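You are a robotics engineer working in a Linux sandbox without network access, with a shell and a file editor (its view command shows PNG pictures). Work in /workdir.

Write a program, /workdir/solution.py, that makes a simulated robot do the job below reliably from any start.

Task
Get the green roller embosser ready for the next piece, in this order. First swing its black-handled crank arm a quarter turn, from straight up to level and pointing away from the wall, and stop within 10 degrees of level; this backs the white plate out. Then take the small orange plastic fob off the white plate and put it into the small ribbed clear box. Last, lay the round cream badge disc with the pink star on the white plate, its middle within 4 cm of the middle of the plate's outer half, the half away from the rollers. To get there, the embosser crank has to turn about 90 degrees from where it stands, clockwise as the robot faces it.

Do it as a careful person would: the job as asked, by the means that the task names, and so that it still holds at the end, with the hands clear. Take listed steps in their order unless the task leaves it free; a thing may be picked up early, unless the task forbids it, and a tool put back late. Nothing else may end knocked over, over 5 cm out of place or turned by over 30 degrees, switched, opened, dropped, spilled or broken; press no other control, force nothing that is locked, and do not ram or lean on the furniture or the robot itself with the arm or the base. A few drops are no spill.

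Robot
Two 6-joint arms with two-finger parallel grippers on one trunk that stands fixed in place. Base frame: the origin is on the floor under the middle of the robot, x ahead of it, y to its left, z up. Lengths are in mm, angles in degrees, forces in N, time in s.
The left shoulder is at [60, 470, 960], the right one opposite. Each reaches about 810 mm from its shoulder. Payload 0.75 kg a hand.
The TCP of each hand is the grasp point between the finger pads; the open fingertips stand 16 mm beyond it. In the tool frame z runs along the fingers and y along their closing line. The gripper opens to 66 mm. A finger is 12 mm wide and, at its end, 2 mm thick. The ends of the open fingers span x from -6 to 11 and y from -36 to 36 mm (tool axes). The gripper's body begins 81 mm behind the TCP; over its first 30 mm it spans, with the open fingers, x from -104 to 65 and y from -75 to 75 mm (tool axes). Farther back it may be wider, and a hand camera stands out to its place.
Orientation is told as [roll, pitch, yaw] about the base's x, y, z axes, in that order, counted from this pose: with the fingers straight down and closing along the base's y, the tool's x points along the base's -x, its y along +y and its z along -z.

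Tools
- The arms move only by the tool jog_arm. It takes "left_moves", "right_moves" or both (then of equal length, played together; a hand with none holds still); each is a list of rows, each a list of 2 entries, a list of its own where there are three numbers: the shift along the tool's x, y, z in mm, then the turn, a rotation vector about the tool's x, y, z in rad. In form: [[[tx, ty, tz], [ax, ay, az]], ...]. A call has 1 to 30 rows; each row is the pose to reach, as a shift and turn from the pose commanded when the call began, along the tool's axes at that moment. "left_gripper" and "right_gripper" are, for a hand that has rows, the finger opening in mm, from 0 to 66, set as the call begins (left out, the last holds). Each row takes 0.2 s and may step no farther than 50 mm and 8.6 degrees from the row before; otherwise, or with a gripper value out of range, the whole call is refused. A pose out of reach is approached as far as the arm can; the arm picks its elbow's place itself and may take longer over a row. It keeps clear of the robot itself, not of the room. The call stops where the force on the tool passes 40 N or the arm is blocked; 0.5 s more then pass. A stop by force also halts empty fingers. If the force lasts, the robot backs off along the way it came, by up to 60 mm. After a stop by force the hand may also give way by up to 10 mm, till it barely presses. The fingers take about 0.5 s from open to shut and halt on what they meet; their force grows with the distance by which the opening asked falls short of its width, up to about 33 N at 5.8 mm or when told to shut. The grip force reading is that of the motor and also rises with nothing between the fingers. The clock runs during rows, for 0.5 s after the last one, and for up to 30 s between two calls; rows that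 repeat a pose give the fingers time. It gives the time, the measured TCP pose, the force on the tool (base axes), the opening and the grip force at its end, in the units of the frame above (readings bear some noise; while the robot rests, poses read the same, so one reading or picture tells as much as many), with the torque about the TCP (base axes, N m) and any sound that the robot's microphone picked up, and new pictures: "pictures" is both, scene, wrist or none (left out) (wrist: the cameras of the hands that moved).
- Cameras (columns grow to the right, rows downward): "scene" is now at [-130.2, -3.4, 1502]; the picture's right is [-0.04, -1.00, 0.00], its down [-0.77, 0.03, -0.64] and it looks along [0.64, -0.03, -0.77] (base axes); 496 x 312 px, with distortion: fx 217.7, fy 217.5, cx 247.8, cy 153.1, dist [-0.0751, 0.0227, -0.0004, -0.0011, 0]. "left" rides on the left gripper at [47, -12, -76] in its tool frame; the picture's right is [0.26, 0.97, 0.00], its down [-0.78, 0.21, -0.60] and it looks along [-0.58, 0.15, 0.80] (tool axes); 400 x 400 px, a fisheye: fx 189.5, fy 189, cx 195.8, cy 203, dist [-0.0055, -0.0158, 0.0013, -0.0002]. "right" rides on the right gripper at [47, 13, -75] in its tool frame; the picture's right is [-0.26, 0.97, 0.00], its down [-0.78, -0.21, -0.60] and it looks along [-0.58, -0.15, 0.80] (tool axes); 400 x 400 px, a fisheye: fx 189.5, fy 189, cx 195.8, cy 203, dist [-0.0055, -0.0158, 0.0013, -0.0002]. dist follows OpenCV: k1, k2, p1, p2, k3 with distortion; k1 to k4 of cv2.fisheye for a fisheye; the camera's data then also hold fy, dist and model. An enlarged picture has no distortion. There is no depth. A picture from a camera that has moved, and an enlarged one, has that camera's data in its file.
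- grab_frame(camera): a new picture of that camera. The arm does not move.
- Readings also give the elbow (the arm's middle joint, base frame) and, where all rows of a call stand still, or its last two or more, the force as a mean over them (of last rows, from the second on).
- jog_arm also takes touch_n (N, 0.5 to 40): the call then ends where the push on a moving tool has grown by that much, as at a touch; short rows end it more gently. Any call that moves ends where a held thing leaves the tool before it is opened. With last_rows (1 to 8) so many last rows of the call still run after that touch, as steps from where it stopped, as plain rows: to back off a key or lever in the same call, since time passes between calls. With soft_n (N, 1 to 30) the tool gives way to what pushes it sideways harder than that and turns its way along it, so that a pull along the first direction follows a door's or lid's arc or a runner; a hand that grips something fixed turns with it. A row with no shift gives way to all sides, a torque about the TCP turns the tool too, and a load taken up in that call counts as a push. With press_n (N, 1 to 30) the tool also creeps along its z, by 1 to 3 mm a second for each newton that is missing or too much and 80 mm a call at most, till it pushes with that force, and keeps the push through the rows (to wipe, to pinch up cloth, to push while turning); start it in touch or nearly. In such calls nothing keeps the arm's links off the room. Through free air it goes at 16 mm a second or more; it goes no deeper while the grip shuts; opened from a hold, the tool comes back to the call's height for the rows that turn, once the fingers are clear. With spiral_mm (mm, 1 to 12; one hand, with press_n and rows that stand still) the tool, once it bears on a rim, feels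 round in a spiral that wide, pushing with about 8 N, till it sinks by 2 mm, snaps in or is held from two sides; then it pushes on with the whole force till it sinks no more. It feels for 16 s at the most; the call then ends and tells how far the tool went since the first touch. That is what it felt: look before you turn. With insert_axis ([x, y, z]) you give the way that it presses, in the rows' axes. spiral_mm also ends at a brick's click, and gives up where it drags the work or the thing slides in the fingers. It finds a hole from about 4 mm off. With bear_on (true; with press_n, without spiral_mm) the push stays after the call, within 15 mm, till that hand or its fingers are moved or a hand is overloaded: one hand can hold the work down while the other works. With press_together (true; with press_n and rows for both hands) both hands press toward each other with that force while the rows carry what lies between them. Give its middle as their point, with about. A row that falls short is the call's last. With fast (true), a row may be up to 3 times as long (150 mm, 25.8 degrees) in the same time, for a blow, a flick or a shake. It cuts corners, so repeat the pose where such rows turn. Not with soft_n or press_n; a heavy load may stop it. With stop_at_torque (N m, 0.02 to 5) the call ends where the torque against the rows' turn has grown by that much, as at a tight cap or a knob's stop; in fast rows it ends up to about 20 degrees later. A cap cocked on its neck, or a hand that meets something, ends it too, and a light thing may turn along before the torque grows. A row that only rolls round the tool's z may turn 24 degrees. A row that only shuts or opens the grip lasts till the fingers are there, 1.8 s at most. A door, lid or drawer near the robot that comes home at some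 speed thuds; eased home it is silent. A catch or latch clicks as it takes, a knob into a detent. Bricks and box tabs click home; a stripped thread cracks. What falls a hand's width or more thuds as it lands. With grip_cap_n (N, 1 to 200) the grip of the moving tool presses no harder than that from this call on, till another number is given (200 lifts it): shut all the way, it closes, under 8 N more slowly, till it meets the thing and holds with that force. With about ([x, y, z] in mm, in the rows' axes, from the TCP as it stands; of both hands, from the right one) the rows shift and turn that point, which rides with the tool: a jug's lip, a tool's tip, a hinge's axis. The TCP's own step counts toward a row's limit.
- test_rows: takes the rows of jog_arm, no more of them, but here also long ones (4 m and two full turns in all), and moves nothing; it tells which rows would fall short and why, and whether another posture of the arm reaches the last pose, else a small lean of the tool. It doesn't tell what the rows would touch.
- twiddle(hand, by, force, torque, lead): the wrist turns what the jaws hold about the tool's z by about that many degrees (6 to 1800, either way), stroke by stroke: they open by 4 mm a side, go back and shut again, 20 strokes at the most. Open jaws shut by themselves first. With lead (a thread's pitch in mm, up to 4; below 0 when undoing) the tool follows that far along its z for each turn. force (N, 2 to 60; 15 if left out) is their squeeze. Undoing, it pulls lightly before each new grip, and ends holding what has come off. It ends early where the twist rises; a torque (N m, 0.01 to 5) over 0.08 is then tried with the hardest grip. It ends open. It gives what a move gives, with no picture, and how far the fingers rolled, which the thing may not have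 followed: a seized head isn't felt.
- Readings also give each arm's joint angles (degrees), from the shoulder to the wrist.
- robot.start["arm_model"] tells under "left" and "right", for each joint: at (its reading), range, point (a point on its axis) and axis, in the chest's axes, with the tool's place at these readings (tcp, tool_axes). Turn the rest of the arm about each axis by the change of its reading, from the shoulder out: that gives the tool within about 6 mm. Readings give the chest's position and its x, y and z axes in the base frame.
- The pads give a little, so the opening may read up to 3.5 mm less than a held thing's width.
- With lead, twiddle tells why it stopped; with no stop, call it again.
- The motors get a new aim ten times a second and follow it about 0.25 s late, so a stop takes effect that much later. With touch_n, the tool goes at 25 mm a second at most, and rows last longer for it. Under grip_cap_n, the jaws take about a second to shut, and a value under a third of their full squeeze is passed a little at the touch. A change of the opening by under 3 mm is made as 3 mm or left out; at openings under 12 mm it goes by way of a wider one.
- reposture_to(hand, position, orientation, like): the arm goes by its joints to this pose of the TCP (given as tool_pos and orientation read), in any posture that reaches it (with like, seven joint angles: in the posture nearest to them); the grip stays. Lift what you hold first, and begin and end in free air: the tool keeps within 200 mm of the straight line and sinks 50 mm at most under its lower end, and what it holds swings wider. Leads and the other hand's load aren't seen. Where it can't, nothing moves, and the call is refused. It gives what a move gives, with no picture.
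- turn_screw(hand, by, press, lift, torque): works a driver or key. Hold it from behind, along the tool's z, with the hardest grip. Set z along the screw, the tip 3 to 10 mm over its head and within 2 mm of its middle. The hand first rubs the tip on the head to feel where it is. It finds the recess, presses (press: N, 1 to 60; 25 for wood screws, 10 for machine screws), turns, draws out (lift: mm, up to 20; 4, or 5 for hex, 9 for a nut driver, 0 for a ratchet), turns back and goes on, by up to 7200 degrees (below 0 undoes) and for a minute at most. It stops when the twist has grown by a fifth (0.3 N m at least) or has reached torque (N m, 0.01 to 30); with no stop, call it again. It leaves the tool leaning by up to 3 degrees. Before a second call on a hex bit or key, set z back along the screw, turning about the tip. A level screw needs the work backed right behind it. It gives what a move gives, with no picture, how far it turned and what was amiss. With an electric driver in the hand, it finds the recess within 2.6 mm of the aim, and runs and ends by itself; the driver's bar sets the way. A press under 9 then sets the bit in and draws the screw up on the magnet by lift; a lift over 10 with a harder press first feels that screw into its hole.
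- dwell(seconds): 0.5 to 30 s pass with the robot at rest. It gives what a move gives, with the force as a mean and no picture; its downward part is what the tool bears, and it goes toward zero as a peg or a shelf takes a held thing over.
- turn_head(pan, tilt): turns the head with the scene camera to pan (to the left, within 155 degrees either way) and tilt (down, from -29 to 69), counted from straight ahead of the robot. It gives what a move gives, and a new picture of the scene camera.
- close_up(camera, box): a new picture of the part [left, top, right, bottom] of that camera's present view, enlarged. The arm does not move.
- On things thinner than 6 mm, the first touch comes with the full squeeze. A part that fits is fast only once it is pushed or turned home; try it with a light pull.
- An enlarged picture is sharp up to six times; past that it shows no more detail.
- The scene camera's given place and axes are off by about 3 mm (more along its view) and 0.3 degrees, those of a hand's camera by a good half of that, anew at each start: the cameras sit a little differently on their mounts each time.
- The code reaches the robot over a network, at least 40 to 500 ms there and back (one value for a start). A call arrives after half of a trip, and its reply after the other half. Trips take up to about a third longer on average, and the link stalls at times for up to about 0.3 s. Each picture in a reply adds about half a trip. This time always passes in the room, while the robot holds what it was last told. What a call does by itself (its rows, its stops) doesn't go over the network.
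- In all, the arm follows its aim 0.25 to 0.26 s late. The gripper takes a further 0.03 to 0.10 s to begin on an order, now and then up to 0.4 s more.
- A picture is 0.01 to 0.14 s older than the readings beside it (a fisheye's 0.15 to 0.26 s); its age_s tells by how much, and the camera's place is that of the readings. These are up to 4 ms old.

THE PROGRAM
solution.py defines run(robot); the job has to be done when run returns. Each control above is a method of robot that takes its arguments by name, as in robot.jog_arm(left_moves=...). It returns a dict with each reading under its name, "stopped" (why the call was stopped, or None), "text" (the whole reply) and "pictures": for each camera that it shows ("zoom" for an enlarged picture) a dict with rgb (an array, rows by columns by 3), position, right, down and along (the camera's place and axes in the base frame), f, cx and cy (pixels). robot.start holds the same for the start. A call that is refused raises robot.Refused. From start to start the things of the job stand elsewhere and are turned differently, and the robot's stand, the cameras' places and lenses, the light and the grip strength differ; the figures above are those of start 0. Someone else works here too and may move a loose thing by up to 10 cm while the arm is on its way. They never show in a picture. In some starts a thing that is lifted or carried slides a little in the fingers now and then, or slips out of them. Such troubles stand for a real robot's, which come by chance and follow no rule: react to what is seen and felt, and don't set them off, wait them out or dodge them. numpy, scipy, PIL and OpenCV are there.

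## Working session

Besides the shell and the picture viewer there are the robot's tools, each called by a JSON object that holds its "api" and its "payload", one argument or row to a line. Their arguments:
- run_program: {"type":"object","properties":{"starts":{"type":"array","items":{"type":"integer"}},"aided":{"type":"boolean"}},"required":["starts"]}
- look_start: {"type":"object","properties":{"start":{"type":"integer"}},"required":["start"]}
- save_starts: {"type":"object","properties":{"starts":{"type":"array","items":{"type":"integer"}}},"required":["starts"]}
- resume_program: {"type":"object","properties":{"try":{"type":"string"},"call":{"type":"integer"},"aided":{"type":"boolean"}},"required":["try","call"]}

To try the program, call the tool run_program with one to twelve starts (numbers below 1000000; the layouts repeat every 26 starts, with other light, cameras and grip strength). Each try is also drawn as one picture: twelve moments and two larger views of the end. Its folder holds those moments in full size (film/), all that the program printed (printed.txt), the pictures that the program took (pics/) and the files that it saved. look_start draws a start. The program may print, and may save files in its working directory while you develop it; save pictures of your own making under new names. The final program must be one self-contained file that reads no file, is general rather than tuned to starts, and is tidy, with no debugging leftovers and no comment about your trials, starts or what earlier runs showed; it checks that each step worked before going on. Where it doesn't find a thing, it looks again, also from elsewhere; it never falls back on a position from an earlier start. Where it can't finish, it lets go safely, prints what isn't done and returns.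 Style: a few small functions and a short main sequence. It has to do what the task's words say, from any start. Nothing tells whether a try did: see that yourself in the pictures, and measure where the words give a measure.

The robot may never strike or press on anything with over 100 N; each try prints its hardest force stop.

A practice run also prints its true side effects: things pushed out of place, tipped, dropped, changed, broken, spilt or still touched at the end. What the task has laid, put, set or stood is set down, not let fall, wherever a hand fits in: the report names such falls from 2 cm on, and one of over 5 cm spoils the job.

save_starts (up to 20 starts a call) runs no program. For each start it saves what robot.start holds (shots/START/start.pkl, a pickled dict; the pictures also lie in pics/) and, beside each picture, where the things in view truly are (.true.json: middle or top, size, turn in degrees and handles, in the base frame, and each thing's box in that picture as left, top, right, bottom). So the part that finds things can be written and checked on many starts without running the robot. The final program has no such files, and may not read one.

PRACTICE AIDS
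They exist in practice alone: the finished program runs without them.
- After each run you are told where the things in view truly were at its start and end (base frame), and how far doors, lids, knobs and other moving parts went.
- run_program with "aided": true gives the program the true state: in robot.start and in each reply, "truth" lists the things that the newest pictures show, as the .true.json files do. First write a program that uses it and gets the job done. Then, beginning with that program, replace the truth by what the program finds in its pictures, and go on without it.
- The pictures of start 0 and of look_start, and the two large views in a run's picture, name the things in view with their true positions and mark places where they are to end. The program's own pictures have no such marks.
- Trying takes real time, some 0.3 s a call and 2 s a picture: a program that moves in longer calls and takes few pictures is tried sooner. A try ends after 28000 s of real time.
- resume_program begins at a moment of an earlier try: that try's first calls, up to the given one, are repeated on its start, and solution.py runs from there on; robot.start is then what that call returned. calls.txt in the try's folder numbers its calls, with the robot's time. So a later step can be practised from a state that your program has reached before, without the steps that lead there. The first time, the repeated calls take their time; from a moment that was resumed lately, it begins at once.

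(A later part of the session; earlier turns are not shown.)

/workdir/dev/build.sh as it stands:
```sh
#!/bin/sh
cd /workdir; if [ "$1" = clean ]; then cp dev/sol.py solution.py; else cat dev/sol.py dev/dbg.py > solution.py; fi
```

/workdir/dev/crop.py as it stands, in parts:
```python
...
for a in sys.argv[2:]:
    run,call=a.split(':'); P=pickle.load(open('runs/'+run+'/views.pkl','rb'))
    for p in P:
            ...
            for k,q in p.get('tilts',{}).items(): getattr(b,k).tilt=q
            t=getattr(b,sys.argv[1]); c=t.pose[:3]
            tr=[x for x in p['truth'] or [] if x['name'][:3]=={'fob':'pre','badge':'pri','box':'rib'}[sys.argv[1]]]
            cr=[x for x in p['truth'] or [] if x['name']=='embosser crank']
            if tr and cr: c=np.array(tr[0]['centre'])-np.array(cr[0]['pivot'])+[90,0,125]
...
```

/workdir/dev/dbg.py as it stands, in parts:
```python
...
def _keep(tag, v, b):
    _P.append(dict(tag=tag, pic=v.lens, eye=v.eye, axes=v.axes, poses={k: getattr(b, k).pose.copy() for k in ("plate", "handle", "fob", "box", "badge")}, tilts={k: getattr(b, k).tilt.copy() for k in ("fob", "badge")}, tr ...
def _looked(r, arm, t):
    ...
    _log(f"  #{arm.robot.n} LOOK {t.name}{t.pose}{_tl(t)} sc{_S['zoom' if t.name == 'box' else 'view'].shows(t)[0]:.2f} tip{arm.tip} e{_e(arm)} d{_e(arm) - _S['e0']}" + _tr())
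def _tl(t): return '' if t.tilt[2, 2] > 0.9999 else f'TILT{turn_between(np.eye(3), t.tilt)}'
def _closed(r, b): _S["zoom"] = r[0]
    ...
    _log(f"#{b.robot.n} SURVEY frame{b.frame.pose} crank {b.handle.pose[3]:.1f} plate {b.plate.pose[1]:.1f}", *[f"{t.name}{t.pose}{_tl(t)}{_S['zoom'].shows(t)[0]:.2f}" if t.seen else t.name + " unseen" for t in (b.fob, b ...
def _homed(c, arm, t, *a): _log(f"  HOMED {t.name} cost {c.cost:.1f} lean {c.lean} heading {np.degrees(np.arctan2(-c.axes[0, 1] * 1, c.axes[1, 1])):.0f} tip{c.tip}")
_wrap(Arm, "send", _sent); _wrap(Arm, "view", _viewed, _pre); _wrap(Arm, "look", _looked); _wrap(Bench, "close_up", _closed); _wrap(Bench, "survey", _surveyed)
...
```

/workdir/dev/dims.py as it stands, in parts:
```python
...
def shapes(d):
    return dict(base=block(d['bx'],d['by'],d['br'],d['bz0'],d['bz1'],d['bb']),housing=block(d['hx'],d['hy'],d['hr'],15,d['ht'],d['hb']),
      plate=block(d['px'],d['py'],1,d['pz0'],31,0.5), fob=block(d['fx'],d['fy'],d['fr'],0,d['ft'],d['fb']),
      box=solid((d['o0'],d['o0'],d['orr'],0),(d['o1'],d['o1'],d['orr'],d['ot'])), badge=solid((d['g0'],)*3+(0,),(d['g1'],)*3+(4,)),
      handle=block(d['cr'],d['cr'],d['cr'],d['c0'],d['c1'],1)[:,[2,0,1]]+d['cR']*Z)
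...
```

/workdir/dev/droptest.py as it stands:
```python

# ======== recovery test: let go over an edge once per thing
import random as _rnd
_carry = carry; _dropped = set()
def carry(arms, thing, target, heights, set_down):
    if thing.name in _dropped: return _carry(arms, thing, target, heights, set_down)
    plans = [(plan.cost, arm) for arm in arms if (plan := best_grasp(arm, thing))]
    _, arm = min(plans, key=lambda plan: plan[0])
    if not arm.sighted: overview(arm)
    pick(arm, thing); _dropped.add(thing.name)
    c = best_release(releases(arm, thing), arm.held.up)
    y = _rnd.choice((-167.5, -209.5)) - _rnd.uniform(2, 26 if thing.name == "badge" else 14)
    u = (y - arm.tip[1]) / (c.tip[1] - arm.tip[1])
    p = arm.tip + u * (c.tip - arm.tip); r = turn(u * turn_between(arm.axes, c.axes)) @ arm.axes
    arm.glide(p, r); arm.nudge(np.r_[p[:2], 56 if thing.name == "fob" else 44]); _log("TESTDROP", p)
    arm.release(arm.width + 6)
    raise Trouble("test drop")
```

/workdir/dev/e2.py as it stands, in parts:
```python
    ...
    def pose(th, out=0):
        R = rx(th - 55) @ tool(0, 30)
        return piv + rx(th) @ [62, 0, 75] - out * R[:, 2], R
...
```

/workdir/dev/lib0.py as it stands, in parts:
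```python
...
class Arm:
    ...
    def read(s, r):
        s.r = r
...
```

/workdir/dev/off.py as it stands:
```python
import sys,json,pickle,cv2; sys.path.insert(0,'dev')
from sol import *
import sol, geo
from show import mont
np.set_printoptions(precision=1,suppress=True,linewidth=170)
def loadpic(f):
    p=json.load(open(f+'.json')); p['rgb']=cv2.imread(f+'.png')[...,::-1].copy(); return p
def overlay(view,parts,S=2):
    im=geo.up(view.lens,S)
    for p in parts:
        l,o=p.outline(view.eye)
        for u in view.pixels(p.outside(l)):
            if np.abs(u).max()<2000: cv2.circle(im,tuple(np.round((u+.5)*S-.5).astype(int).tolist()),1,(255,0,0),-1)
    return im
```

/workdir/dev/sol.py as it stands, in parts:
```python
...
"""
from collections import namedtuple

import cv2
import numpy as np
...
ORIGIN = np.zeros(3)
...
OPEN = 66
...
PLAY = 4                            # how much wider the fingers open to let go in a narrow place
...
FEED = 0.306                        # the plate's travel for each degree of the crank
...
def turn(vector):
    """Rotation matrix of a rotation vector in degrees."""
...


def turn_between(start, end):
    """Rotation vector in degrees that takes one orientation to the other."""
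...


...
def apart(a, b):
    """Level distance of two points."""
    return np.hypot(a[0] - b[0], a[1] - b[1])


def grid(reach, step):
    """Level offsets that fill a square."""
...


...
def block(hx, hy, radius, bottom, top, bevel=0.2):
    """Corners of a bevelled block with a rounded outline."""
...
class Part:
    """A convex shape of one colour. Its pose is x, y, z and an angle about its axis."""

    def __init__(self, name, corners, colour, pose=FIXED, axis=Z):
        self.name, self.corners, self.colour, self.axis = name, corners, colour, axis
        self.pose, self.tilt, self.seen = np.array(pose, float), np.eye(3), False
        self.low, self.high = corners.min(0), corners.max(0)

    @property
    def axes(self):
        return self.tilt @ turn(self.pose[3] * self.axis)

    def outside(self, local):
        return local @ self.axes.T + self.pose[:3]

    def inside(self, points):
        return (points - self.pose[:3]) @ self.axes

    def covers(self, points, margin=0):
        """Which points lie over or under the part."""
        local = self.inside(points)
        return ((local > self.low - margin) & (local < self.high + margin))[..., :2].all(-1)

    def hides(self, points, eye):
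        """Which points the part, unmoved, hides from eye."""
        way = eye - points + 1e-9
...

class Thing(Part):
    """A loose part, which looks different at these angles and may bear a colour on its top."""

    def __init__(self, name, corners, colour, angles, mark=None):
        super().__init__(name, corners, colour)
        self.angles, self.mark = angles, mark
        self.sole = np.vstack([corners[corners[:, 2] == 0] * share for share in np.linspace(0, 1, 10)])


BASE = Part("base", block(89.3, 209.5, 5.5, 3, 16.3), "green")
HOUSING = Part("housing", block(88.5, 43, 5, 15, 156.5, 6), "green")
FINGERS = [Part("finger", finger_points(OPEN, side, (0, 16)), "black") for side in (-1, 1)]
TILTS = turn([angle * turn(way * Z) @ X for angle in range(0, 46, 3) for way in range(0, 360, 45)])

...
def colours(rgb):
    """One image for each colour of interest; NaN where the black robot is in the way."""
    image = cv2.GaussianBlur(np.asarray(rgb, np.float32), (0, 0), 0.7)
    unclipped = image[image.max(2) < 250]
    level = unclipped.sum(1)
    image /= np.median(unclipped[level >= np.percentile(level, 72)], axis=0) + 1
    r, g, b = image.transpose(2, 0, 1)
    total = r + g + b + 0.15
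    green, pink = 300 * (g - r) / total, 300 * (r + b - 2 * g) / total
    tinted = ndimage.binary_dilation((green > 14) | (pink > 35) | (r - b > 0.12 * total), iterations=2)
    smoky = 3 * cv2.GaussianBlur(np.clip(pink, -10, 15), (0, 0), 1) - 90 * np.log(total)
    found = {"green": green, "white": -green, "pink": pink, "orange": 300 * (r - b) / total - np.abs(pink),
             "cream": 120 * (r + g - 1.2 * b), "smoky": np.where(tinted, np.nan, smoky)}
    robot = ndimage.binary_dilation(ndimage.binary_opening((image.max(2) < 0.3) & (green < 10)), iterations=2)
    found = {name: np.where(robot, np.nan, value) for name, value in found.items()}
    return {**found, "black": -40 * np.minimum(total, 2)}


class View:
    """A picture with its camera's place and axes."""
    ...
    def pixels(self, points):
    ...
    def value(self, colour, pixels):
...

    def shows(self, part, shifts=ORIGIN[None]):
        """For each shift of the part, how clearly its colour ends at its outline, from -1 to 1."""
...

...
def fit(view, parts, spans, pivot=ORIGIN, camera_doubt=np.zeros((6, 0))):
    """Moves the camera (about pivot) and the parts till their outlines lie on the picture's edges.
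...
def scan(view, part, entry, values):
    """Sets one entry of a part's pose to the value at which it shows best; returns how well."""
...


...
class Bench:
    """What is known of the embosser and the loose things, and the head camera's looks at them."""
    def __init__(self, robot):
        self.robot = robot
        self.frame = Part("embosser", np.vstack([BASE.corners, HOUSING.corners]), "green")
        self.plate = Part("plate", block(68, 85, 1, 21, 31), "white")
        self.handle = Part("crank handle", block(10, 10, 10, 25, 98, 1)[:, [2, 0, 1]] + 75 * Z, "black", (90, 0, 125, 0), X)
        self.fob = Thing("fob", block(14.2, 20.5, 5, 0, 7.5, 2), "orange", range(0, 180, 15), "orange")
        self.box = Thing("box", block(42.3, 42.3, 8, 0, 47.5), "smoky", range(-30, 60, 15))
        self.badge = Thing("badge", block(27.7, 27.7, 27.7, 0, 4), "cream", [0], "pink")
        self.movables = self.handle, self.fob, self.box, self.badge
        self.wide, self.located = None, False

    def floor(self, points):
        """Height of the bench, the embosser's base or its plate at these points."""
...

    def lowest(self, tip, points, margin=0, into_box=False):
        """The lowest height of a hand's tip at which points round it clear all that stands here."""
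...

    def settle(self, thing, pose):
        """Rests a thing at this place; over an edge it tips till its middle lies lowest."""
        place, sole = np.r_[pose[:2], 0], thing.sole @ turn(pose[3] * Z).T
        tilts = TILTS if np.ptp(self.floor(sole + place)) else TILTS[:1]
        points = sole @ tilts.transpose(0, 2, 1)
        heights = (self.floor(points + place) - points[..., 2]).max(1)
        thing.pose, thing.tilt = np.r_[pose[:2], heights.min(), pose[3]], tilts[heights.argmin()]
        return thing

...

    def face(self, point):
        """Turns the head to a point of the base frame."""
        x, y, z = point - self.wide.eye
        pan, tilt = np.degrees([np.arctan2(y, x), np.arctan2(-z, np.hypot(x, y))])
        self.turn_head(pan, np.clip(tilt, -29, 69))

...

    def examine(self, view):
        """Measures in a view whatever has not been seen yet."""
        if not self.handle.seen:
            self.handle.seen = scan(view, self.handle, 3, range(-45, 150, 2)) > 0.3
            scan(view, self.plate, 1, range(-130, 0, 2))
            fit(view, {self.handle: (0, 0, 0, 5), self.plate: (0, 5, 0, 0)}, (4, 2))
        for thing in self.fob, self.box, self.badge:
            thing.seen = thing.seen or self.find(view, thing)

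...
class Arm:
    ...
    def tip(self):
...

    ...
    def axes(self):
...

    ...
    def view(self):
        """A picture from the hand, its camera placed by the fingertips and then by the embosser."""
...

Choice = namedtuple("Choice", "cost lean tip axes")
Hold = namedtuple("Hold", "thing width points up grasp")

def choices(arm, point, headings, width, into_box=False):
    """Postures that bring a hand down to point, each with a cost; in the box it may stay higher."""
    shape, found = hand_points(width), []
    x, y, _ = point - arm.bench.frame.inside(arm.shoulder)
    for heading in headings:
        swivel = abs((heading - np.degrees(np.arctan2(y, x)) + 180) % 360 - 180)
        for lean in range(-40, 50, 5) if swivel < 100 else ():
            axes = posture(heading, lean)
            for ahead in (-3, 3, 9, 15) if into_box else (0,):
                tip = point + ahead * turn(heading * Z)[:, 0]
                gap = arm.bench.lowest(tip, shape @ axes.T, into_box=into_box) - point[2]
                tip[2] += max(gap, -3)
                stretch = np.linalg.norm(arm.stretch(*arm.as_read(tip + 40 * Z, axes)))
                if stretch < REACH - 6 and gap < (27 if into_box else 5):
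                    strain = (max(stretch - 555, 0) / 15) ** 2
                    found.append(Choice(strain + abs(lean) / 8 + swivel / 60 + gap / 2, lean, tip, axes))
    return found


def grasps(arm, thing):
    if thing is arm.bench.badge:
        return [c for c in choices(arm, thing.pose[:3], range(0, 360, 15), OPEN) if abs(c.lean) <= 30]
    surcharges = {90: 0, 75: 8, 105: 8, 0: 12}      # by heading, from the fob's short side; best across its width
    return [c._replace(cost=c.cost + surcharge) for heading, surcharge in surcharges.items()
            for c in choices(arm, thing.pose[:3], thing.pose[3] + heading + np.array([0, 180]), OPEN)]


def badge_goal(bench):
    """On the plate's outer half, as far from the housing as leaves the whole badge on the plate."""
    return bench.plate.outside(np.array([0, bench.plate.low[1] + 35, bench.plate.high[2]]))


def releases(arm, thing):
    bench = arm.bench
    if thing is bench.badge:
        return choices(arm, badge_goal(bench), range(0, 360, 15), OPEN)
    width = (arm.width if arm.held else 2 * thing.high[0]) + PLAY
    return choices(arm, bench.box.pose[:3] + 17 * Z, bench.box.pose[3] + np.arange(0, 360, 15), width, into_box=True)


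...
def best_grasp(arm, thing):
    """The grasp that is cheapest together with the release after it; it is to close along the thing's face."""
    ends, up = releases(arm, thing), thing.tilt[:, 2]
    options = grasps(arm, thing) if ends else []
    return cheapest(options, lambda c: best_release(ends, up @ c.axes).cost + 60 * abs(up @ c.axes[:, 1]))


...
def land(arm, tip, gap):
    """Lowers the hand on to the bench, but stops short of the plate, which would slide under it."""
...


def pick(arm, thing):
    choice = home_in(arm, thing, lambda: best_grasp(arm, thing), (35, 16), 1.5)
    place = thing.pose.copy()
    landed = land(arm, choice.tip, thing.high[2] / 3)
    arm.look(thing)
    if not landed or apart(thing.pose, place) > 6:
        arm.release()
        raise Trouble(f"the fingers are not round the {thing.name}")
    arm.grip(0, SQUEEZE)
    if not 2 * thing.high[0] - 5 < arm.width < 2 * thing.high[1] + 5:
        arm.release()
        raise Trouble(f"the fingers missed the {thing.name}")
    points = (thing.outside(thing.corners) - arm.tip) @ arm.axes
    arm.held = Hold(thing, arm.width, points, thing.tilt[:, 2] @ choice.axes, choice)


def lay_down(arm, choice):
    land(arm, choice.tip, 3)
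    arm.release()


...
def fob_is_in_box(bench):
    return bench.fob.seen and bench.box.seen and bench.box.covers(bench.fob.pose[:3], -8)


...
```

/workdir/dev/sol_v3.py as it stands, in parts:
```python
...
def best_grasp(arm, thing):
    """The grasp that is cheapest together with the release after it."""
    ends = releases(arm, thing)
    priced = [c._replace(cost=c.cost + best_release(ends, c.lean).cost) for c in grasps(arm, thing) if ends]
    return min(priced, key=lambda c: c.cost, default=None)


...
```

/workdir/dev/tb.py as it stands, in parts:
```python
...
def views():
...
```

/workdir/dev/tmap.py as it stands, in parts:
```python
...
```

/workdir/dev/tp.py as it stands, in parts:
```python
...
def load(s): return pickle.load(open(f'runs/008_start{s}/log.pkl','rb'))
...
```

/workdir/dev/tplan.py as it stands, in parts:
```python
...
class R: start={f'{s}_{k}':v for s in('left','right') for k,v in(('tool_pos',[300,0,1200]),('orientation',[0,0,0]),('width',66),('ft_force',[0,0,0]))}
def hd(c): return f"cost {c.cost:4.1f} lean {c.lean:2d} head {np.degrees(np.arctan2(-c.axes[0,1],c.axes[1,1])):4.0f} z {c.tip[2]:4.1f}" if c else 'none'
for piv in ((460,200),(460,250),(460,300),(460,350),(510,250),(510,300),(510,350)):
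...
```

```bash
cd /workdir; cp dev/sol.py dev/sol_v4.py; python3 - <<'E'
p='dev/sol.py'; s=open(p).read()
def rep(a,b,n=1):
    global s
    assert s.count(a)==n,(a,s.count(a)); s=s.replace(a,b)
def cut(a,b,new):
    global s
    i=s.index(a); j=s.index(b,i); s=s[:i]+new+s[j:]
rep('''        self.low, self.high = corners.min(0), corners.max(0)

''','''
    @property
    def low(self):
        return self.corners.min(0)

    @property
    def high(self):
        return self.corners.max(0)

''')
cut('class Thing(Part):','HOUSING = ','''class Thing(Part):
    """A loose part. It has a shape for each side that it can rest on, the usual one first,
    looks different at these angles, and may bear a telling colour."""

    def __init__(self, name, shapes, colour, angles, mark=None):
        super().__init__(name, shapes[0], colour)
        self.shapes, self.angles, self.mark = shapes, angles, mark


BASE = Part("base", np.vstack([block(89.3, 209.5, 5.5, 3, 16.3), block(80, 200, 1, 3, 20)[-24::6]]), "green")
''')
rep("TILTS = turn([angle * turn(way * Z) @ X for angle in range(0, 46, 3) for way in range(0, 360, 45)])",
    "TILTS = turn([ORIGIN] + [angle * axis for angle in range(5, 60, 5) for axis in (X, Y, -X, -Y)])")
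rep('''"orange": 300 * (r - b) / total - np.abs(pink),
             "cream": 120 * (r + g - 1.2 * b), "smoky": np.where(tinted, np.nan, smoky)}''',
'''"cream": 120 * (r + g - 1.2 * b),
             "orange": np.maximum(300 * (r - b) / total - np.abs(pink), 0), "smoky": np.where(tinted, np.nan, smoky)}''')
cut('        self.fob = Thing(','        self.movables','''        lying, on_side = block(14.2, 20.5, 5, 0, 7.5, 2), block(4, 20.5, 3, 0, 28.4, 3)
        self.fob = Thing("fob", [lying, on_side, block(4, 14.2, 3, 0, 41, 3)], "orange", range(0, 180, 15), "orange")
        self.box = Thing("box", [block(42.3, 42.3, 8, 0, 47.5)], "smoky", range(-30, 60, 15))
        self.badge = Thing("badge", [block(27.7, 27.7, 27.7, 0, 4)], "cream", [0], "pink")
''')
cut('    def settle(self','    def face(self','''    def rests(self, thing, angle, places):
        """Groups places by the tilt that a thing takes there: over an edge it tips till it lies lowest."""
        rim = thing.corners[thing.corners[:, 2] == 0][::2] @ turn(angle * Z).T
        tips = thing is not self.box and np.ptp(self.floor(places[:, None] + rim)) > 0
        tilts, sole = (TILTS, np.vstack([rim * k / 8 for k in range(9)])) if tips else (TILTS[:1], ORIGIN[None])
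        points = places[:, None] + (sole @ tilts.transpose(0, 2, 1))[:, None]
        heights = (self.floor(points) - points[..., 2]).max(2)
        taken = heights.argmin(0)
        return [(tilts[k], (places + heights[k, :, None] * Z)[taken == k]) for k in np.unique(taken)]

    def marked(self, view, thing, spot):
        """Whether the thing's telling colour, if it has one, shows round a spot."""
        places = spot + grid(24, 4)
        tops = (places + (self.floor(places) + 6)[:, None] * Z)[:, None] + grid(4, 8)
        return not thing.mark or (view.value(thing.mark, view.pixels(tops)).mean(1) > 25).any()

    def search(self, view, thing, centre, reach, enough):
        """Rests a thing where it shows best within reach of centre, if it shows well enough there."""
        spots = [spot for spot in np.r_[centre[:2], 0] + grid(32 * (reach // 32), 32) if self.marked(view, thing, spot)]
        best, state = enough, (thing.corners, thing.pose, thing.tilt)
        for thing.corners in thing.shapes:
            for spot, angle in product(spots if best < 0.85 else (), thing.angles):
                for thing.tilt, places in self.rests(thing, angle, spot + grid(14, 4)):
                    thing.pose = np.r_[spot, angle]
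                    scores = view.shows(thing, places - spot) - thing.seen * apart(spot, centre) / 1000
                    if scores.max() > best:
                        best, state = scores.max(), (thing.corners, np.r_[places[scores.argmax()], angle], thing.tilt)
        thing.corners, thing.pose, thing.tilt = state
        return best > enough

    def find(self, view, thing):
        """Looks for a thing, round where it has just been seen if it has; tells whether it is there."""
        areas = [(thing.pose, 0, 0.55), (thing.pose, 130, 0.25)] if thing.seen else [(self.plate.pose, 330, 0.52)]
        found = any(self.search(view, thing, *area) for area in areas)
        if found:
            fit(view, {thing: (10, 10, 0, 20)}, (5, 3, 2))
        return found

''')
rep("from collections import namedtuple\n","from collections import namedtuple\nfrom itertools import product\n")
cut('        if not self.handle.seen:\n            self.handle.seen = scan','        for thing in self.fob, self.box','''        self.handle.seen = self.handle.seen or self.find_crank(view)
''')
rep('''    def examine(self, view):''','''    def find_crank(self, view):
        """Measures the crank and then the plate, which once known can only have moved with it."""
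        before = self.handle.pose[3]
        if scan(view, self.handle, 3, range(-45, 180, 2)) < 0.3:
            self.handle.pose[3] = before
            return False
        moved = self.plate.pose[1] - FEED * (self.handle.pose[3] - before)
        scan(view, self.plate, 1, moved + np.arange(-6, 7, 2) if self.plate.seen else range(-130, 0, 2))
        fit(view, {self.handle: (0, 0, 0, 5), self.plate: (0, 5, 0, 0)}, (4, 2))
        self.plate.seen = True
        return True

    def examine(self, view):''')
rep('''def choices(arm, point, headings, width, into_box=False):
    """Postures that bring a hand down to point, each with a cost; in the box it may stay higher."""''',
'''def choices(arm, point, angle, width, slack, into_box=False):
    """Postures, in steps from this angle, that bring a hand down to point or at most slack over it."""''')
rep("    for heading in headings:\n","    for heading in angle + np.arange(0, 360, 15):\n")
rep("gap < (27 if into_box else 5):","gap < slack:")
rep('"cost lean tip axes"','"cost tip axes"')
rep(" + gap / 2, lean, tip, axes))"," + gap / 2, tip, axes))")
cut('def grasps(arm, thing):','def badge_goal','''def grasps(arm, thing):
    """Ways to take a thing; the best close on it where it is narrow, and along its face."""
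    body, up = thing.outside(thing.corners), thing.tilt[:, 2]
    options = choices(arm, thing.pose[:3], thing.pose[3], OPEN, thing.high[2] / 2 + 1)
    return [c._replace(cost=c.cost + np.ptp(body @ c.axes[:, 1]) + 60 * abs(up @ c.axes[:, 1])) for c in options]


''')
rep("choices(arm, badge_goal(bench), range(0, 360, 15), OPEN)","choices(arm, badge_goal(bench), 0, OPEN, 5)")
rep("else 2 * thing.high[0]) + PLAY","else 2 * thing.shapes[0][:, 0].max()) + PLAY")
rep("bench.box.pose[3] + np.arange(0, 360, 15), width, into_box=True)","bench.box.pose[3], width, 27, into_box=True)")
rep('''release after it; it is to close along the thing's face."""''','''release after it."""''')
rep(".cost + 60 * abs(up @ c.axes[:, 1]))\n",".cost)\n")
rep("apart(thing.pose, place) > 6:","apart(thing.pose, place) > 7:")
rep('''    land(arm, choice.tip, 3)
''','''    rest = arm.bench.lowest(choice.tip, arm.held.points @ choice.axes.T)
    land(arm, np.r_[choice.tip[:2], max(choice.tip[2], rest)], 3)
''')
open(p,'w').write(s)
p='dev/dbg.py'; s=open(p).read()
rep("lean {c.lean} ","lean {np.degrees(np.arcsin(c.axes[2, 0])) * -1:.0f} ")
rep("def _tl(t): return ''","def _tl(t): return ('' if t.high[2] < 20 or t.name != 'fob' else f'STAND{t.high[2]:.0f}') + _tl2(t)\ndef _tl2(t): return ''")
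rep('''tilts={k: getattr(b, k).tilt.copy()''','''shape=b.fob.corners, tilts={k: getattr(b, k).tilt.copy()''')
open(p,'w').write(s)
for p in ('dev/tplan.py','dev/tmap.py'):
    s=open(p).read(); s=s.replace("c.lean:2d","-np.degrees(np.arcsin(c.axes[2,0])):3.0f").replace("c.lean,","-round(np.degrees(np.arcsin(c.axes[2,0]))),"); open(p,'w').write(s)
p='dev/crop.py'; s=open(p).read(); rep("            t=getattr","            b.fob.corners=p.get('shape',b.fob.corners); t=getattr"); open(p,'w').write(s)
E
cat > dev/refind.py <<'E'
"""refind.py thing run[:lo-hi] ... : re-run find on logged views, against truth"""
import sys,pickle,time,numpy as np
from off import *
name=sys.argv[1]; key={'fob':'pre','badge':'pri','box':'rib'}[name]
for a in sys.argv[2:]:
    run,_,rg=a.partition(':'); lo,hi=map(int,rg.split('-')) if rg else (0,999)
    P=pickle.load(open('runs/'+run+'/views.pkl','rb')); b=sol.Bench(None); t=getattr(b,name); o=None; print(run)
    for p in P:
        n=int(p['tag'].split()[0]); cr=[x for x in p['truth'] or [] if x['name']=='embosser crank']
        if cr and o is None: o=np.array(cr[0]['pivot'])-[90,0,125]
        if not lo<=n<=hi or not any(k in p['tag'] for k in('survey',name)+(('view',) if rg else ())): continue
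        v=sol.View(p["pic"]); v.eye,v.axes=p['eye'],p['axes']; b.plate.pose=p['poses']['plate'].copy(); b.plate.pose[1]=max(b.plate.pose[1],-84)
        if name not in p['tag']: t.seen=False
        t0=time.time(); t.seen=b.find(v,t); dt=time.time()-t0
        tr=[x for x in p['truth'] or [] if x['name'][:3]==key]
        c=t.outside(np.array([0,0,t.high[2]/2]))
        print(f"  {p['tag']:12s} {dt:4.1f}s", (f"sc{v.shows(t)[0]:.2f} err{c-(np.array(tr[0]['centre'])-o) if tr else c} h{t.high[2]:.0f} yaw{t.pose[3]:.0f} tilt{turn_between(np.eye(3),t.tilt)[:2]}" if t.seen else 'unseen'), f"true y{tr[0]['yaw']:.0f} t{tr[0]['tilt']}" if tr else '')
E
python3 dev/refind.py fob 016_start13:68-105 016_start15:62-100 016_start12:63-73; python3 dev/tplan.py | head -12
```

```text
016_start13
  68 survey     4.3s sc0.98 err[ 0.4 -0.3 -0.5] h8 yaw12 tilt[20.  0.] true y-81 t18
  70 fob        0.5s sc0.98 err[-0.  -0.6 -0.6] h8 yaw11 tilt[15.  0.] true y-81 t18
  72 fob        0.5s sc0.98 err[-0.1 -0.5 -0.8] h8 yaw10 tilt[15.  0.] true y-81 t18
  74 fob        0.5s sc0.97 err[ 0.2 -0.6 -0.6] h8 yaw10 tilt[15.  0.] true y-81 t18
  76 fob        0.5s sc0.97 err[ 0.3 -0.6 -0.6] h8 yaw10 tilt[15.  0.] true y-81 t18
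  78 fob        0.5s sc0.98 err[ 1.  -0.6 -0.6] h8 yaw8 tilt[15.  0.] true y-81 t18
  80 fob        0.5s sc0.97 err[ 0.6 -0.6 -0.6] h8 yaw10 tilt[15.  0.] true y-81 t18
  86 fob        0.5s sc0.97 err[ 1.1 -0.7 -0.6] h8 yaw10 tilt[15.  0.] true y-81 t18
  91 survey     3.1s sc0.98 err[ 0.5 -0.3 -0.5] h8 yaw12 tilt[20.  0.] true y-81 t18
  93 fob        0.4s sc0.98 err[ 0.2 -0.4 -0.6] h8 yaw10 tilt[15.  0.] true y-81 t18
  95 fob        0.5s sc0.98 err[ 0.1 -0.4 -0.6] h8 yaw10 tilt[15.  0.] true y-81 t18
  97 fob        0.5s sc0.97 err[ 0.4 -0.5 -0.6] h8 yaw10 tilt[15.  0.] true y-81 t18
  99 fob        0.5s sc0.97 err[ 0.6 -0.7 -0.6] h8 yaw10 tilt[15.  0.] true y-81 t18
  101 fob       0.5s sc0.97 err[ 0.7 -0.6 -0.8] h8 yaw10 tilt[15.  0.] true y-81 t18
  105 fob       0.5s sc0.97 err[ 1.1 -0.6 -0.6] h8 yaw10 tilt[15.  0.] true y-81 t18
016_start15
  62 survey    10.1s sc0.82 err[ 0.6  1.1 -0.4] h8 yaw2 tilt[55.  0.] true y90 t128
  64 fob        0.5s sc0.95 err[2.2 2.1 1.5] h8 yaw6 tilt[55.  0.] true y90 t128
  66 fob        0.5s sc0.98 err[ 0.4 -1.9 -1.7] h8 yaw-0 tilt[55.  0.] true y90 t128
  68 fob        0.5s sc0.90 err[ 4.  -0.3 -0.7] h8 yaw14 tilt[50.  0.] true y90 t128
  70 fob        0.5s sc0.84 err[ 5.  -2.7 -2. ] h8 yaw16 tilt[45.  0.] true y90 t128
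  72 fob        0.6s sc0.82 err[ 6.4 -3.9 -1.3] h8 yaw17 tilt[45.  0.] true y90 t128
  74 fob        1.6s sc0.80 err[ 1.6 -3.9 -2.2] h8 yaw2 tilt[45.  0.] true y90 t128
  76 fob        1.5s sc0.51 err[3.2 1.4 0.5] h8 yaw9 tilt[55.  0.] true y90 t128
  81 survey    10.9s sc0.80 err[ 0.7  1.1 -0.4] h8 yaw2 tilt[55.  0.] true y90 t128
  83 fob        0.5s sc0.98 err[ 1.4 -1.  -1.8] h8 yaw-2 tilt[50.  0.] true y90 t128
  85 fob        0.5s sc0.86 err[ 4.7  0.6 -0.1] h8 yaw12 tilt[50.  0.] true y90 t128
  87 fob        0.5s sc0.99 err[ 0.3 -0.4 -2.4] h8 yaw-0 tilt[50.  0.] true y90 t128
  89 fob        0.5s sc0.95 err[-1.4  0.9  0.1] h8 yaw173 tilt[55.  0.] true y90 t128
  91 fob        0.5s sc0.69 err[-0.3  2.2 -1.2] h8 yaw162 tilt[45.  0.] true y90 t128
  93 fob        0.5s sc0.98 err[ 0.6 -1.8 -1.7] h8 yaw0 tilt[55.  0.] true y90 t128
  95 fob        0.5s sc0.99 err[ 0.2 -0.  -1.7] h8 yaw0 tilt[55.  0.] true y90 t128
  97 fob        0.5s sc0.97 err[ 0.3  0.6 -0.1] h8 yaw-1 tilt[55.  0.] true y90 t128
  99 fob        0.5s sc0.98 err[ 0.6 -1.4 -2.4] h8 yaw0 tilt[50.  0.] true y90 t128
016_start12
  63 survey     4.0s sc0.98 err[ 0.6  1.3 -0.8] h28 yaw86 tilt[0. 0.] true y-4 t90
  65 view       3.4s sc0.58 err[-2.1  0.6 -0.8] h28 yaw87 tilt[0. 0.] true y-4 t90
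  69 view       4.5s sc0.98 err[ 1.3  1.3 -0.8] h28 yaw88 tilt[0. 0.] true y-4 t90
  72 survey     5.1s sc0.98 err[ 0.7  1.3 -0.8] h28 yaw86 tilt[0. 0.] true y-4 t90
  73 survey     3.7s sc0.98 err[ 1.   1.3 -0.8] h28 yaw86 tilt[0. 0.] true y-4 t90
(460, 200)
   fob l cost 45.5 lean   5 head  -90 z 31.5 | cost 15.7 lean  30 head  -45 z 24.4 | cost 28.0 lean  45 head  -45 z 40.1 2.1
   fob r cost 32.1 lean  20 head   90 z 32.9 | cost -1.1 lean  -0 head   90 z 14.0 | cost  2.5 lean  20 head   -0 z 14.0 2.2
   badge l cost 58.4 lean   5 head  -75 z  0.5 | cost  1.2 lean  -0 head  -45 z 31.0 |  0.8
   badge r cost 61.9 lean  20 head   60 z  1.9 | cost  3.5 lean  20 head   60 z 32.9 |  0.7
(460, 250)
   fob l cost 36.1 lean   5 head  -90 z 31.5 | cost  6.2 lean  20 head  -90 z 14.0 | cost 20.2 lean  35 head  -45 z 31.4 2.2
   fob r cost 38.7 lean  35 head   90 z 34.2 | cost  3.5 lean  10 head   90 z 14.0 | cost  9.0 lean  30 head   45 z 24.4 2.0
   badge l cost 55.1 lean  -0 head  -60 z  0.0 | cost  0.1 lean  -0 head  -45 z 31.0 |  0.8
   badge r cost 65.8 lean  30 head   60 z  2.7 | cost  5.6 lean  30 head   60 z 33.8 |  0.7
(460, 300)
   fob l cost 28.7 lean   5 head  -90 z 31.5 | cost -1.2 lean   5 head  -90 z 14.0 | cost 11.8 lean  25 head  -45 z 19.2 2.2
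```

```bash
cd /workdir; for t in fob badge; do (python3 dev/refind.py $t 014_start0 014_start8 015_start2 015_start4 015_start7 015_start11 016_start14 > dev/rf_$t.txt &) ; done; sleep 1; while pgrep -f refind.py >/dev/null; do sleep 2; done; python3 - <<'E'
import re,numpy as np
for t in ('fob','badge'):
    n=0
    for l in open(f'dev/rf_{t}.txt'):
        if not l.startswith(' '): run=l.strip(); continue
        m=re.search(r'sc(\S+) err\[(.*?)\] h(\d+)',l); n+=1
        if not m or float(m[1])<0.75 or np.abs(np.array(m[2].split(),float)).max()>3.5 or int(m[3])>9: print(t,run,l.rstrip())
    print(t,n)
E
sh dev/build.sh; cat dev/droptest.py >> solution.py
```

```text
fob 014_start0   68 survey     1.2s unseen true y-44 t13
fob 014_start0   71 survey     0.9s unseen true y-44 t13
fob 014_start0   79 survey     1.0s sc0.95 err[ 3.6 -0.5 -4.2] h8 yaw44 tilt[0. 0.] true y-45 t0
fob 014_start0   118 survey    0.9s sc0.95 err[ 3.8 -0.5 -4.2] h8 yaw44 tilt[0. 0.] true y-45 t0
fob 014_start8   64 survey     1.3s unseen true y-43 t21
fob 014_start8   67 survey     1.2s unseen true y-43 t21
fob 014_start8   76 survey     1.3s sc0.93 err[ 4.8 -1.4 -4.2] h8 yaw52 tilt[0. 0.] true y-37 t0
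fob 014_start8   117 survey    1.3s sc0.93 err[ 4.4 -1.3 -4.2] h8 yaw52 tilt[0. 0.] true y-37 t0
fob 015_start2   60 survey     0.9s unseen true y-45 t1
fob 015_start2   63 survey     1.4s unseen true y-45 t1
fob 015_start2   66 survey     1.4s unseen true y-45 t2
fob 015_start2   76 survey     0.9s sc0.91 err[ 2.5  0.  -4.2] h8 yaw43 tilt[0. 0.] true y-47 t0
fob 015_start2   95 survey     0.9s sc0.90 err[ 2.5 -0.  -4.2] h8 yaw43 tilt[0. 0.] true y-47 t0
fob 015_start2   131 survey    1.0s sc0.91 err[ 2.6  0.  -4.2] h8 yaw43 tilt[0. 0.] true y-47 t0
fob 015_start4   63 survey     0.3s unseen true y-134 t18
fob 015_start4   66 survey     0.3s unseen true y-134 t19
fob 015_start4   76 survey     0.8s sc0.85 err[ 3.7 -0.7 -4.2] h8 yaw135 tilt[0. 0.] true y-137 t0
fob 015_start4   114 survey    0.8s sc0.86 err[ 3.5 -0.6 -4.2] h8 yaw134 tilt[0. 0.] true y-137 t0
fob 015_start7   67 survey     0.8s unseen true y-43 t15
fob 015_start7   70 survey     0.8s unseen true y-43 t16
fob 015_start7   78 survey     0.8s sc0.90 err[ 3.2  0.1 -4.2] h8 yaw44 tilt[0. 0.] true y-47 t0
fob 015_start7   85 survey     0.8s sc0.90 err[ 3.3  0.  -4.2] h8 yaw44 tilt[0. 0.] true y-47 t0
fob 015_start7   118 survey    0.8s sc0.90 err[ 3.5 -0.1 -4.2] h8 yaw43 tilt[0. 0.] true y-47 t0
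fob 015_start11   63 survey     0.8s unseen true y-134 t19
fob 015_start11   66 survey     0.5s unseen true y-134 t19
fob 015_start11   76 survey     0.8s sc0.91 err[ 3.5  0.2 -4.3] h8 yaw136 tilt[0. 0.] true y-136 t0
fob 015_start11   101 survey    0.8s sc0.91 err[ 3.4  0.3 -4.2] h8 yaw136 tilt[0. 0.] true y-136 t0
fob 015_start11   136 survey    0.9s sc0.92 err[ 3.5  0.2 -4.2] h8 yaw136 tilt[0. 0.] true y-136 t0
fob 016_start14   88 survey     0.6s unseen true y-92 t1
fob 016_start14   91 survey     0.7s unseen true y-92 t2
fob 016_start14   94 survey     0.7s unseen true y-92 t1
fob 016_start14   104 survey    0.9s sc0.86 err[ 3.7 -0.5 -4.2] h8 yaw-1 tilt[0. 0.] true y-91 t0
fob 016_start14   128 survey    0.5s sc0.87 err[ 3.7 -0.4 -4.2] h8 yaw-1 tilt[0. 0.] true y-91 t0
fob 016_start14   143 survey    0.7s sc0.87 err[ 3.9 -0.7 -4.2] h8 yaw-0 tilt[0. 0.] true y-91 t0
fob 016_start14   177 survey    0.8s sc0.87 err[ 4.1 -0.6 -4.2] h8 yaw-0 tilt[0. 0.] true y-91 t0
fob 86
badge 014_start8   80 badge      0.1s sc0.60 err[-3.1 -0.4  0. ] h4 yaw-1 tilt[0. 0.] true y-90 t0
badge 015_start2   101 badge     0.0s sc0.93 err[-4.4  0.8  0. ] h4 yaw1 tilt[0. 0.] true y-87 t0
badge 015_start2   106 badge     0.0s sc0.81 err[-4.6  1.2  0. ] h4 yaw3 tilt[0. 0.] true y-87 t0
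badge 102
```

```bash
cd /workdir; python3 - <<'E'
p='dev/sol.py'; s=open(p).read()
def rep(a,b,n=1):
    global s
    assert s.count(a)==n,(a,s.count(a)); s=s.replace(a,b)
rep("bench.box.covers(bench.fob.pose[:3], -8)","bench.box.covers(bench.fob.pose[:3])")
rep('''        for thing.corners in thing.shapes:
            for spot, angle in product(spots if best < 0.85 else (), thing.angles):
                for thing.tilt, places in self.rests(thing, angle, spot + grid(14, 4)):
                    thing.pose = np.r_[spot, angle]
                    scores = view.shows(thing, places - spot) - thing.seen * apart(spot, centre) / 1000
                    if scores.max() > best:
                        best, state = scores.max(), (thing.corners, np.r_[places[scores.argmax()], angle], thing.tilt)
''','''        for shape in thing.shapes:
            thing.corners = shape
            for spot, angle in product(spots, thing.angles):
                for tilt, places in self.rests(thing, angle, spot + grid(14, 4)):
                    thing.pose, thing.tilt = np.r_[spot, angle], tilt
                    scores = view.shows(thing, places - spot) - thing.seen * apart(spot, centre) / 1000
                    if scores.max() > best:
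                        best, state = scores.max(), (shape, np.r_[places[scores.argmax()], angle], tilt)
            if best > 0.85:
                break
''')
open(p,'w').write(s)
E
sh dev/build.sh; cat dev/droptest.py >> solution.py; python3 -c "import solution"
```

```text
(no output)
```

{"api": "run_program", "payload": {
  "starts": [12,16,17,18,19,20],
  "aided": true
}}

```text
start 12: the program ran to its end; ended at 316 s after 148 calls; force stops 0; side effects: none; picture: runs/017_start12/film.png
truly, at the start (base frame, mm): embosser crank middle [501.0, 250.0, 977.0], turned to 180.0 degrees (shut 0.0, open 720.0); prepaid fob middle [370.0, 145.0, 835.0], turned -90.0 degrees; ribbed clear box middle [440.0, -25.0, 825.0], turned -90.0 degrees; printed badge front middle [280.0, -20.0, 802.0], turned -90.0 degrees; embosser platen top top [370.0, 195.0, 831.0], turned 0.0 degrees; embosser platen middle [370.0, 195.0, 826.0], slid to 55.0 (shut 0.0, open 220.0); glitter shaker middle [598.0, 584.0, 1278.0], turned 3.0 degrees
truly, at the end (base frame, mm): embosser crank middle [501.0, 198.0, 926.0], turned to 91.4 degrees (shut 0.0, open 720.0); prepaid fob middle [453.0, -45.0, 808.0], turned 132.0 degrees; ribbed clear box middle [441.0, -32.0, 825.0], turned -90.0 degrees; printed badge front middle [373.0, 116.0, 833.0], turned -71.0 degrees; embosser platen top top [370.0, 168.0, 831.0], turned 0.0 degrees; embosser roller middle [370.0, 250.0, 853.0], turned to 72.7 degrees (shut 0.0, open 360.0); embosser platen middle [370.0, 168.0, 826.0], slid to 27.9 (shut 0.0, open 220.0)
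truly, parts that move: embosser crank turns from 0 (shut) to 720 (open) degrees: 180 at the start, 91.4 to 180 on the way, 91.4 at the end; embosser platen slides from 0 (shut) to 220 (open) mm: 55 at the start, 27.9 to 55 on the way, 27.9 at the end; embosser roller turns from 0 (shut) to 360 (open) degrees: 73.1 at the start, 72.7 to 73.1 on the way, 72.7 at the end
Trouble: test drop
Trouble: test drop
All done.

start 16: the program ran to its end; ended at 400 s after 205 calls; force stops 0; side effects: none; picture: runs/017_start16/film.png
truly, at the start (base frame, mm): embosser crank middle [501.0, 300.0, 977.0], turned to 180.0 degrees (shut 0.0, open 720.0); prepaid fob middle [370.0, 195.0, 835.0], turned -90.0 degrees; ribbed clear box middle [440.0, 25.0, 825.0], turned -90.0 degrees; printed badge front middle [280.0, 30.0, 802.0], turned -90.0 degrees; embosser platen top top [370.0, 245.0, 831.0], turned 0.0 degrees; embosser platen middle [370.0, 245.0, 826.0], slid to 55.0 (shut 0.0, open 220.0)
truly, at the end (base frame, mm): embosser crank middle [501.0, 248.0, 926.0], turned to 91.6 degrees (shut 0.0, open 720.0); prepaid fob middle [445.0, 22.0, 819.0], turned -137.0 degrees; ribbed clear box middle [440.0, 25.0, 825.0], turned -90.0 degrees; printed badge front middle [372.0, 167.0, 833.0], turned -72.0 degrees; embosser platen top top [370.0, 218.0, 831.0], turned 0.0 degrees; embosser roller middle [370.0, 300.0, 853.0], turned to 72.9 degrees (shut 0.0, open 360.0); embosser platen middle [370.0, 218.0, 826.0], slid to 28.0 (shut 0.0, open 220.0)
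truly, parts that move: embosser crank turns from 0 (shut) to 720 (open) degrees: 180 at the start, 91.6 to 180.1 on the way, 91.6 at the end; embosser platen slides from 0 (shut) to 220 (open) mm: 55 at the start, 28 to 55 on the way, 28 at the end; embosser roller turns from 0 (shut) to 360 (open) degrees: 72.9 at the start, 72.9 to 72.9 on the way, 72.9 at the end
Trouble: test drop
Trouble: the hand cannot get over the fob
Trouble: the badge slipped out
All done.

start 17: the program ran to its end; ended at 303 s after 164 calls; force stops 0; side effects: none; picture: runs/017_start17/film.png
truly, at the start (base frame, mm): embosser crank middle [551.0, 350.0, 977.0], turned to 180.0 degrees (shut 0.0, open 720.0); prepaid fob middle [420.0, 245.0, 835.0], turned -90.0 degrees; ribbed clear box middle [490.0, 75.0, 825.0], turned -90.0 degrees; printed badge front middle [330.0, 80.0, 802.0], turned -90.0 degrees; embosser platen top top [420.0, 295.0, 831.0], turned 0.0 degrees; embosser roller middle [420.0, 350.0, 853.0], turned to 143.2 degrees (shut 0.0, open 360.0); embosser platen middle [420.0, 295.0, 826.0], slid to 55.0 (shut 0.0, open 220.0)
truly, at the end (base frame, mm): embosser crank middle [551.0, 298.0, 926.0], turned to 91.5 degrees (shut 0.0, open 720.0); prepaid fob middle [496.0, 70.0, 819.0], turned 45.0 degrees; ribbed clear box middle [490.0, 74.0, 825.0], turned -90.0 degrees; printed badge front middle [421.0, 218.0, 833.0], turned -59.0 degrees; embosser platen top top [420.0, 268.0, 831.0], turned 0.0 degrees; embosser roller middle [420.0, 350.0, 853.0], turned to 72.8 degrees (shut 0.0, open 360.0); embosser platen middle [420.0, 268.0, 826.0], slid to 28.0 (shut 0.0, open 220.0); glitter shaker middle [560.0, 684.0, 1278.0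], turned 8.0 degrees
truly, parts that move: embosser crank turns from 0 (shut) to 720 (open) degrees: 180 at the start, 91.5 to 180.5 on the way, 91.5 at the end; embosser roller turns from 0 (shut) to 360 (open) degrees: 143.2 at the start, 72.8 to 143.6 on the way, 72.8 at the end; embosser platen slides from 0 (shut) to 220 (open) mm: 55 at the start, 28 to 55.1 on the way, 28 at the end
Trouble: test drop
Trouble: test drop
All done.

start 18: the program ran to its end; ended at 641 s after 201 calls; force stops 0; side effects: none; picture: runs/017_start18/film.png
truly, at the start (base frame, mm): embosser crank middle [501.0, 300.0, 977.0], turned to 180.0 degrees (shut 0.0, open 720.0); prepaid fob middle [370.0, 195.0, 835.0], turned -90.0 degrees; ribbed clear box middle [440.0, 25.0, 825.0], turned -90.0 degrees; printed badge front middle [280.0, 30.0, 802.0], turned -90.0 degrees; embosser platen top top [370.0, 245.0, 831.0], turned 0.0 degrees; glitter shaker middle [510.0, 634.0, 1278.0], turned 8.0 degrees; embosser platen middle [370.0, 245.0, 826.0], slid to 55.0 (shut 0.0, open 220.0); glitter shaker middle [553.0, 634.0, 1278.0], turned 0.0 degrees
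truly, at the end (base frame, mm): embosser crank middle [501.0, 248.0, 926.0], turned to 91.5 degrees (shut 0.0, open 720.0); prepaid fob middle [380.0, 77.0, 815.0], turned -159.0 degrees; ribbed clear box middle [442.0, 25.0, 825.0], turned -90.0 degrees; printed badge front middle [280.0, 30.0, 802.0], turned -90.0 degrees; embosser platen top top [370.0, 218.0, 831.0], turned 0.0 degrees; embosser roller middle [370.0, 300.0, 853.0], turned to 72.8 degrees (shut 0.0, open 360.0); glitter shaker middle [510.0, 634.0, 1278.0], turned 8.0 degrees; embosser platen middle [370.0, 218.0, 826.0], slid to 28.0 (shut 0.0, open 220.0); glitter shaker middle [553.0, 634.0, 1278.0], turned 0.0 degrees; glitter shaker middle [598.0, 634.0, 1278.0], turned 3.0 degrees
truly, parts that move: embosser crank turns from 0 (shut) to 720 (open) degrees: 180 at the start, 91.5 to 180.8 on the way, 91.5 at the end; embosser platen slides from 0 (shut) to 220 (open) mm: 55 at the start, 28 to 55.3 on the way, 28 at the end; embosser roller turns from 0 (shut) to 360 (open) degrees: 72.9 at the start, 72.8 to 72.9 on the way, 72.8 at the end; embosser roller bearings slides from 0 (shut) to 3 (open) mm: -0 at the start, -0 to -0 on the way, -0 at the end
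Trouble: test drop
Trouble: the fob is out of reach
Trouble: the fob is out of reach
Trouble: the fob is out of reach
Trouble: the fob is out of reach
Trouble: the fob is out of reach
Trouble: the fob is out of reach
Trouble: the fingers are not round the fob
Trouble: the fob is out of reach
Trouble: the fob is out of reach
Not done: put the fob into the box; lay the badge on the plate

start 19: the program ran to its end; ended at 280 s after 94 calls; force stops 0; side effects: none; picture: runs/017_start19/film.png
truly, at the start (base frame, mm): embosser crank middle [501.0, 300.0, 977.0], turned to 180.0 degrees (shut 0.0, open 720.0); prepaid fob middle [370.0, 195.0, 835.0], turned -90.0 degrees; ribbed clear box middle [440.0, 25.0, 825.0], turned -90.0 degrees; printed badge front middle [280.0, 30.0, 802.0], turned -90.0 degrees; embosser platen top top [370.0, 245.0, 831.0], turned 0.0 degrees; glitter shaker middle [510.0, 634.0, 1278.0], turned 8.0 degrees; embosser platen middle [370.0, 245.0, 826.0], slid to 55.0 (shut 0.0, open 220.0)
truly, at the end (base frame, mm): embosser crank middle [501.0, 248.0, 926.0], turned to 91.4 degrees (shut 0.0, open 720.0); prepaid fob middle [351.0, 70.0, 804.0], turned -171.0 degrees; ribbed clear box middle [440.0, 25.0, 825.0], turned -90.0 degrees; printed badge front middle [280.0, 30.0, 802.0], turned -90.0 degrees; embosser platen top top [370.0, 218.0, 831.0], turned 0.0 degrees; embosser roller middle [370.0, 300.0, 853.0], turned to 72.8 degrees (shut 0.0, open 360.0); embosser platen middle [370.0, 218.0, 826.0], slid to 27.9 (shut 0.0, open 220.0)
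truly, parts that move: embosser crank turns from 0 (shut) to 720 (open) degrees: 180 at the start, 91.4 to 180 on the way, 91.4 at the end; embosser platen slides from 0 (shut) to 220 (open) mm: 55 at the start, 27.9 to 55 on the way, 27.9 at the end; embosser roller turns from 0 (shut) to 360 (open) degrees: 72.9 at the start, 72.8 to 72.9 on the way, 72.8 at the end
Trouble: test drop
Trouble: the fob slipped out
Trouble: no arm can take the fob to the box
Trouble: no arm can take the fob to the box
Trouble: no arm can take the fob to the box
Trouble: no arm can take the fob to the box
Trouble: no arm can take the fob to the box
Trouble: no arm can take the fob to the box
Trouble: no arm can take the fob to the box
Trouble: no arm can take the fob to the box
Not done: put the fob into the box; lay the badge on the plate

start 20: the program ran to its end; ended at 789 s after 347 calls; force stops 0; side effects: none; picture: runs/017_start20/film.png
truly, at the start (base frame, mm): embosser crank middle [501.0, 300.0, 977.0], turned to 180.0 degrees (shut 0.0, open 720.0); prepaid fob middle [370.0, 195.0, 835.0], turned -90.0 degrees; ribbed clear box middle [440.0, 25.0, 825.0], turned -90.0 degrees; printed badge front middle [280.0, 30.0, 802.0], turned -90.0 degrees; embosser platen top top [370.0, 245.0, 831.0], turned 0.0 degrees; glitter shaker middle [510.0, 634.0, 1278.0], turned 8.0 degrees; embosser platen middle [370.0, 245.0, 826.0], slid to 55.0 (shut 0.0, open 220.0)
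truly, at the end (base frame, mm): embosser crank middle [501.0, 248.0, 927.0], turned to 91.8 degrees (shut 0.0, open 720.0); prepaid fob middle [440.0, 27.0, 808.0], turned -88.0 degrees; ribbed clear box middle [440.0, 25.0, 825.0], turned -90.0 degrees; printed badge front middle [362.0, 123.0, 830.0], turned -90.0 degrees; embosser platen top top [370.0, 218.0, 831.0], turned 0.0 degrees; embosser roller middle [370.0, 300.0, 853.0], turned to 73.1 degrees (shut 0.0, open 360.0); embosser platen middle [370.0, 218.0, 826.0], slid to 28.1 (shut 0.0, open 220.0)
truly, parts that move: embosser crank turns from 0 (shut) to 720 (open) degrees: 180 at the start, 91.8 to 180.3 on the way, 91.8 at the end; embosser platen slides from 0 (shut) to 220 (open) mm: 55 at the start, 28.1 to 55.1 on the way, 28.1 at the end; embosser roller turns from 0 (shut) to 360 (open) degrees: 73.7 at the start, 73.1 to 73.7 on the way, 73.1 at the end
Trouble: test drop
Trouble: the hand cannot get over the fob
Trouble: the hand cannot get over the fob
Trouble: the hand cannot get over the fob
Trouble: the hand cannot get over the fob
Trouble: the hand cannot get over the fob
Trouble: the hand cannot get over the fob
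Trouble: the hand cannot get over the fob
Trouble: test drop
Not done: lay the badge on the plate
```

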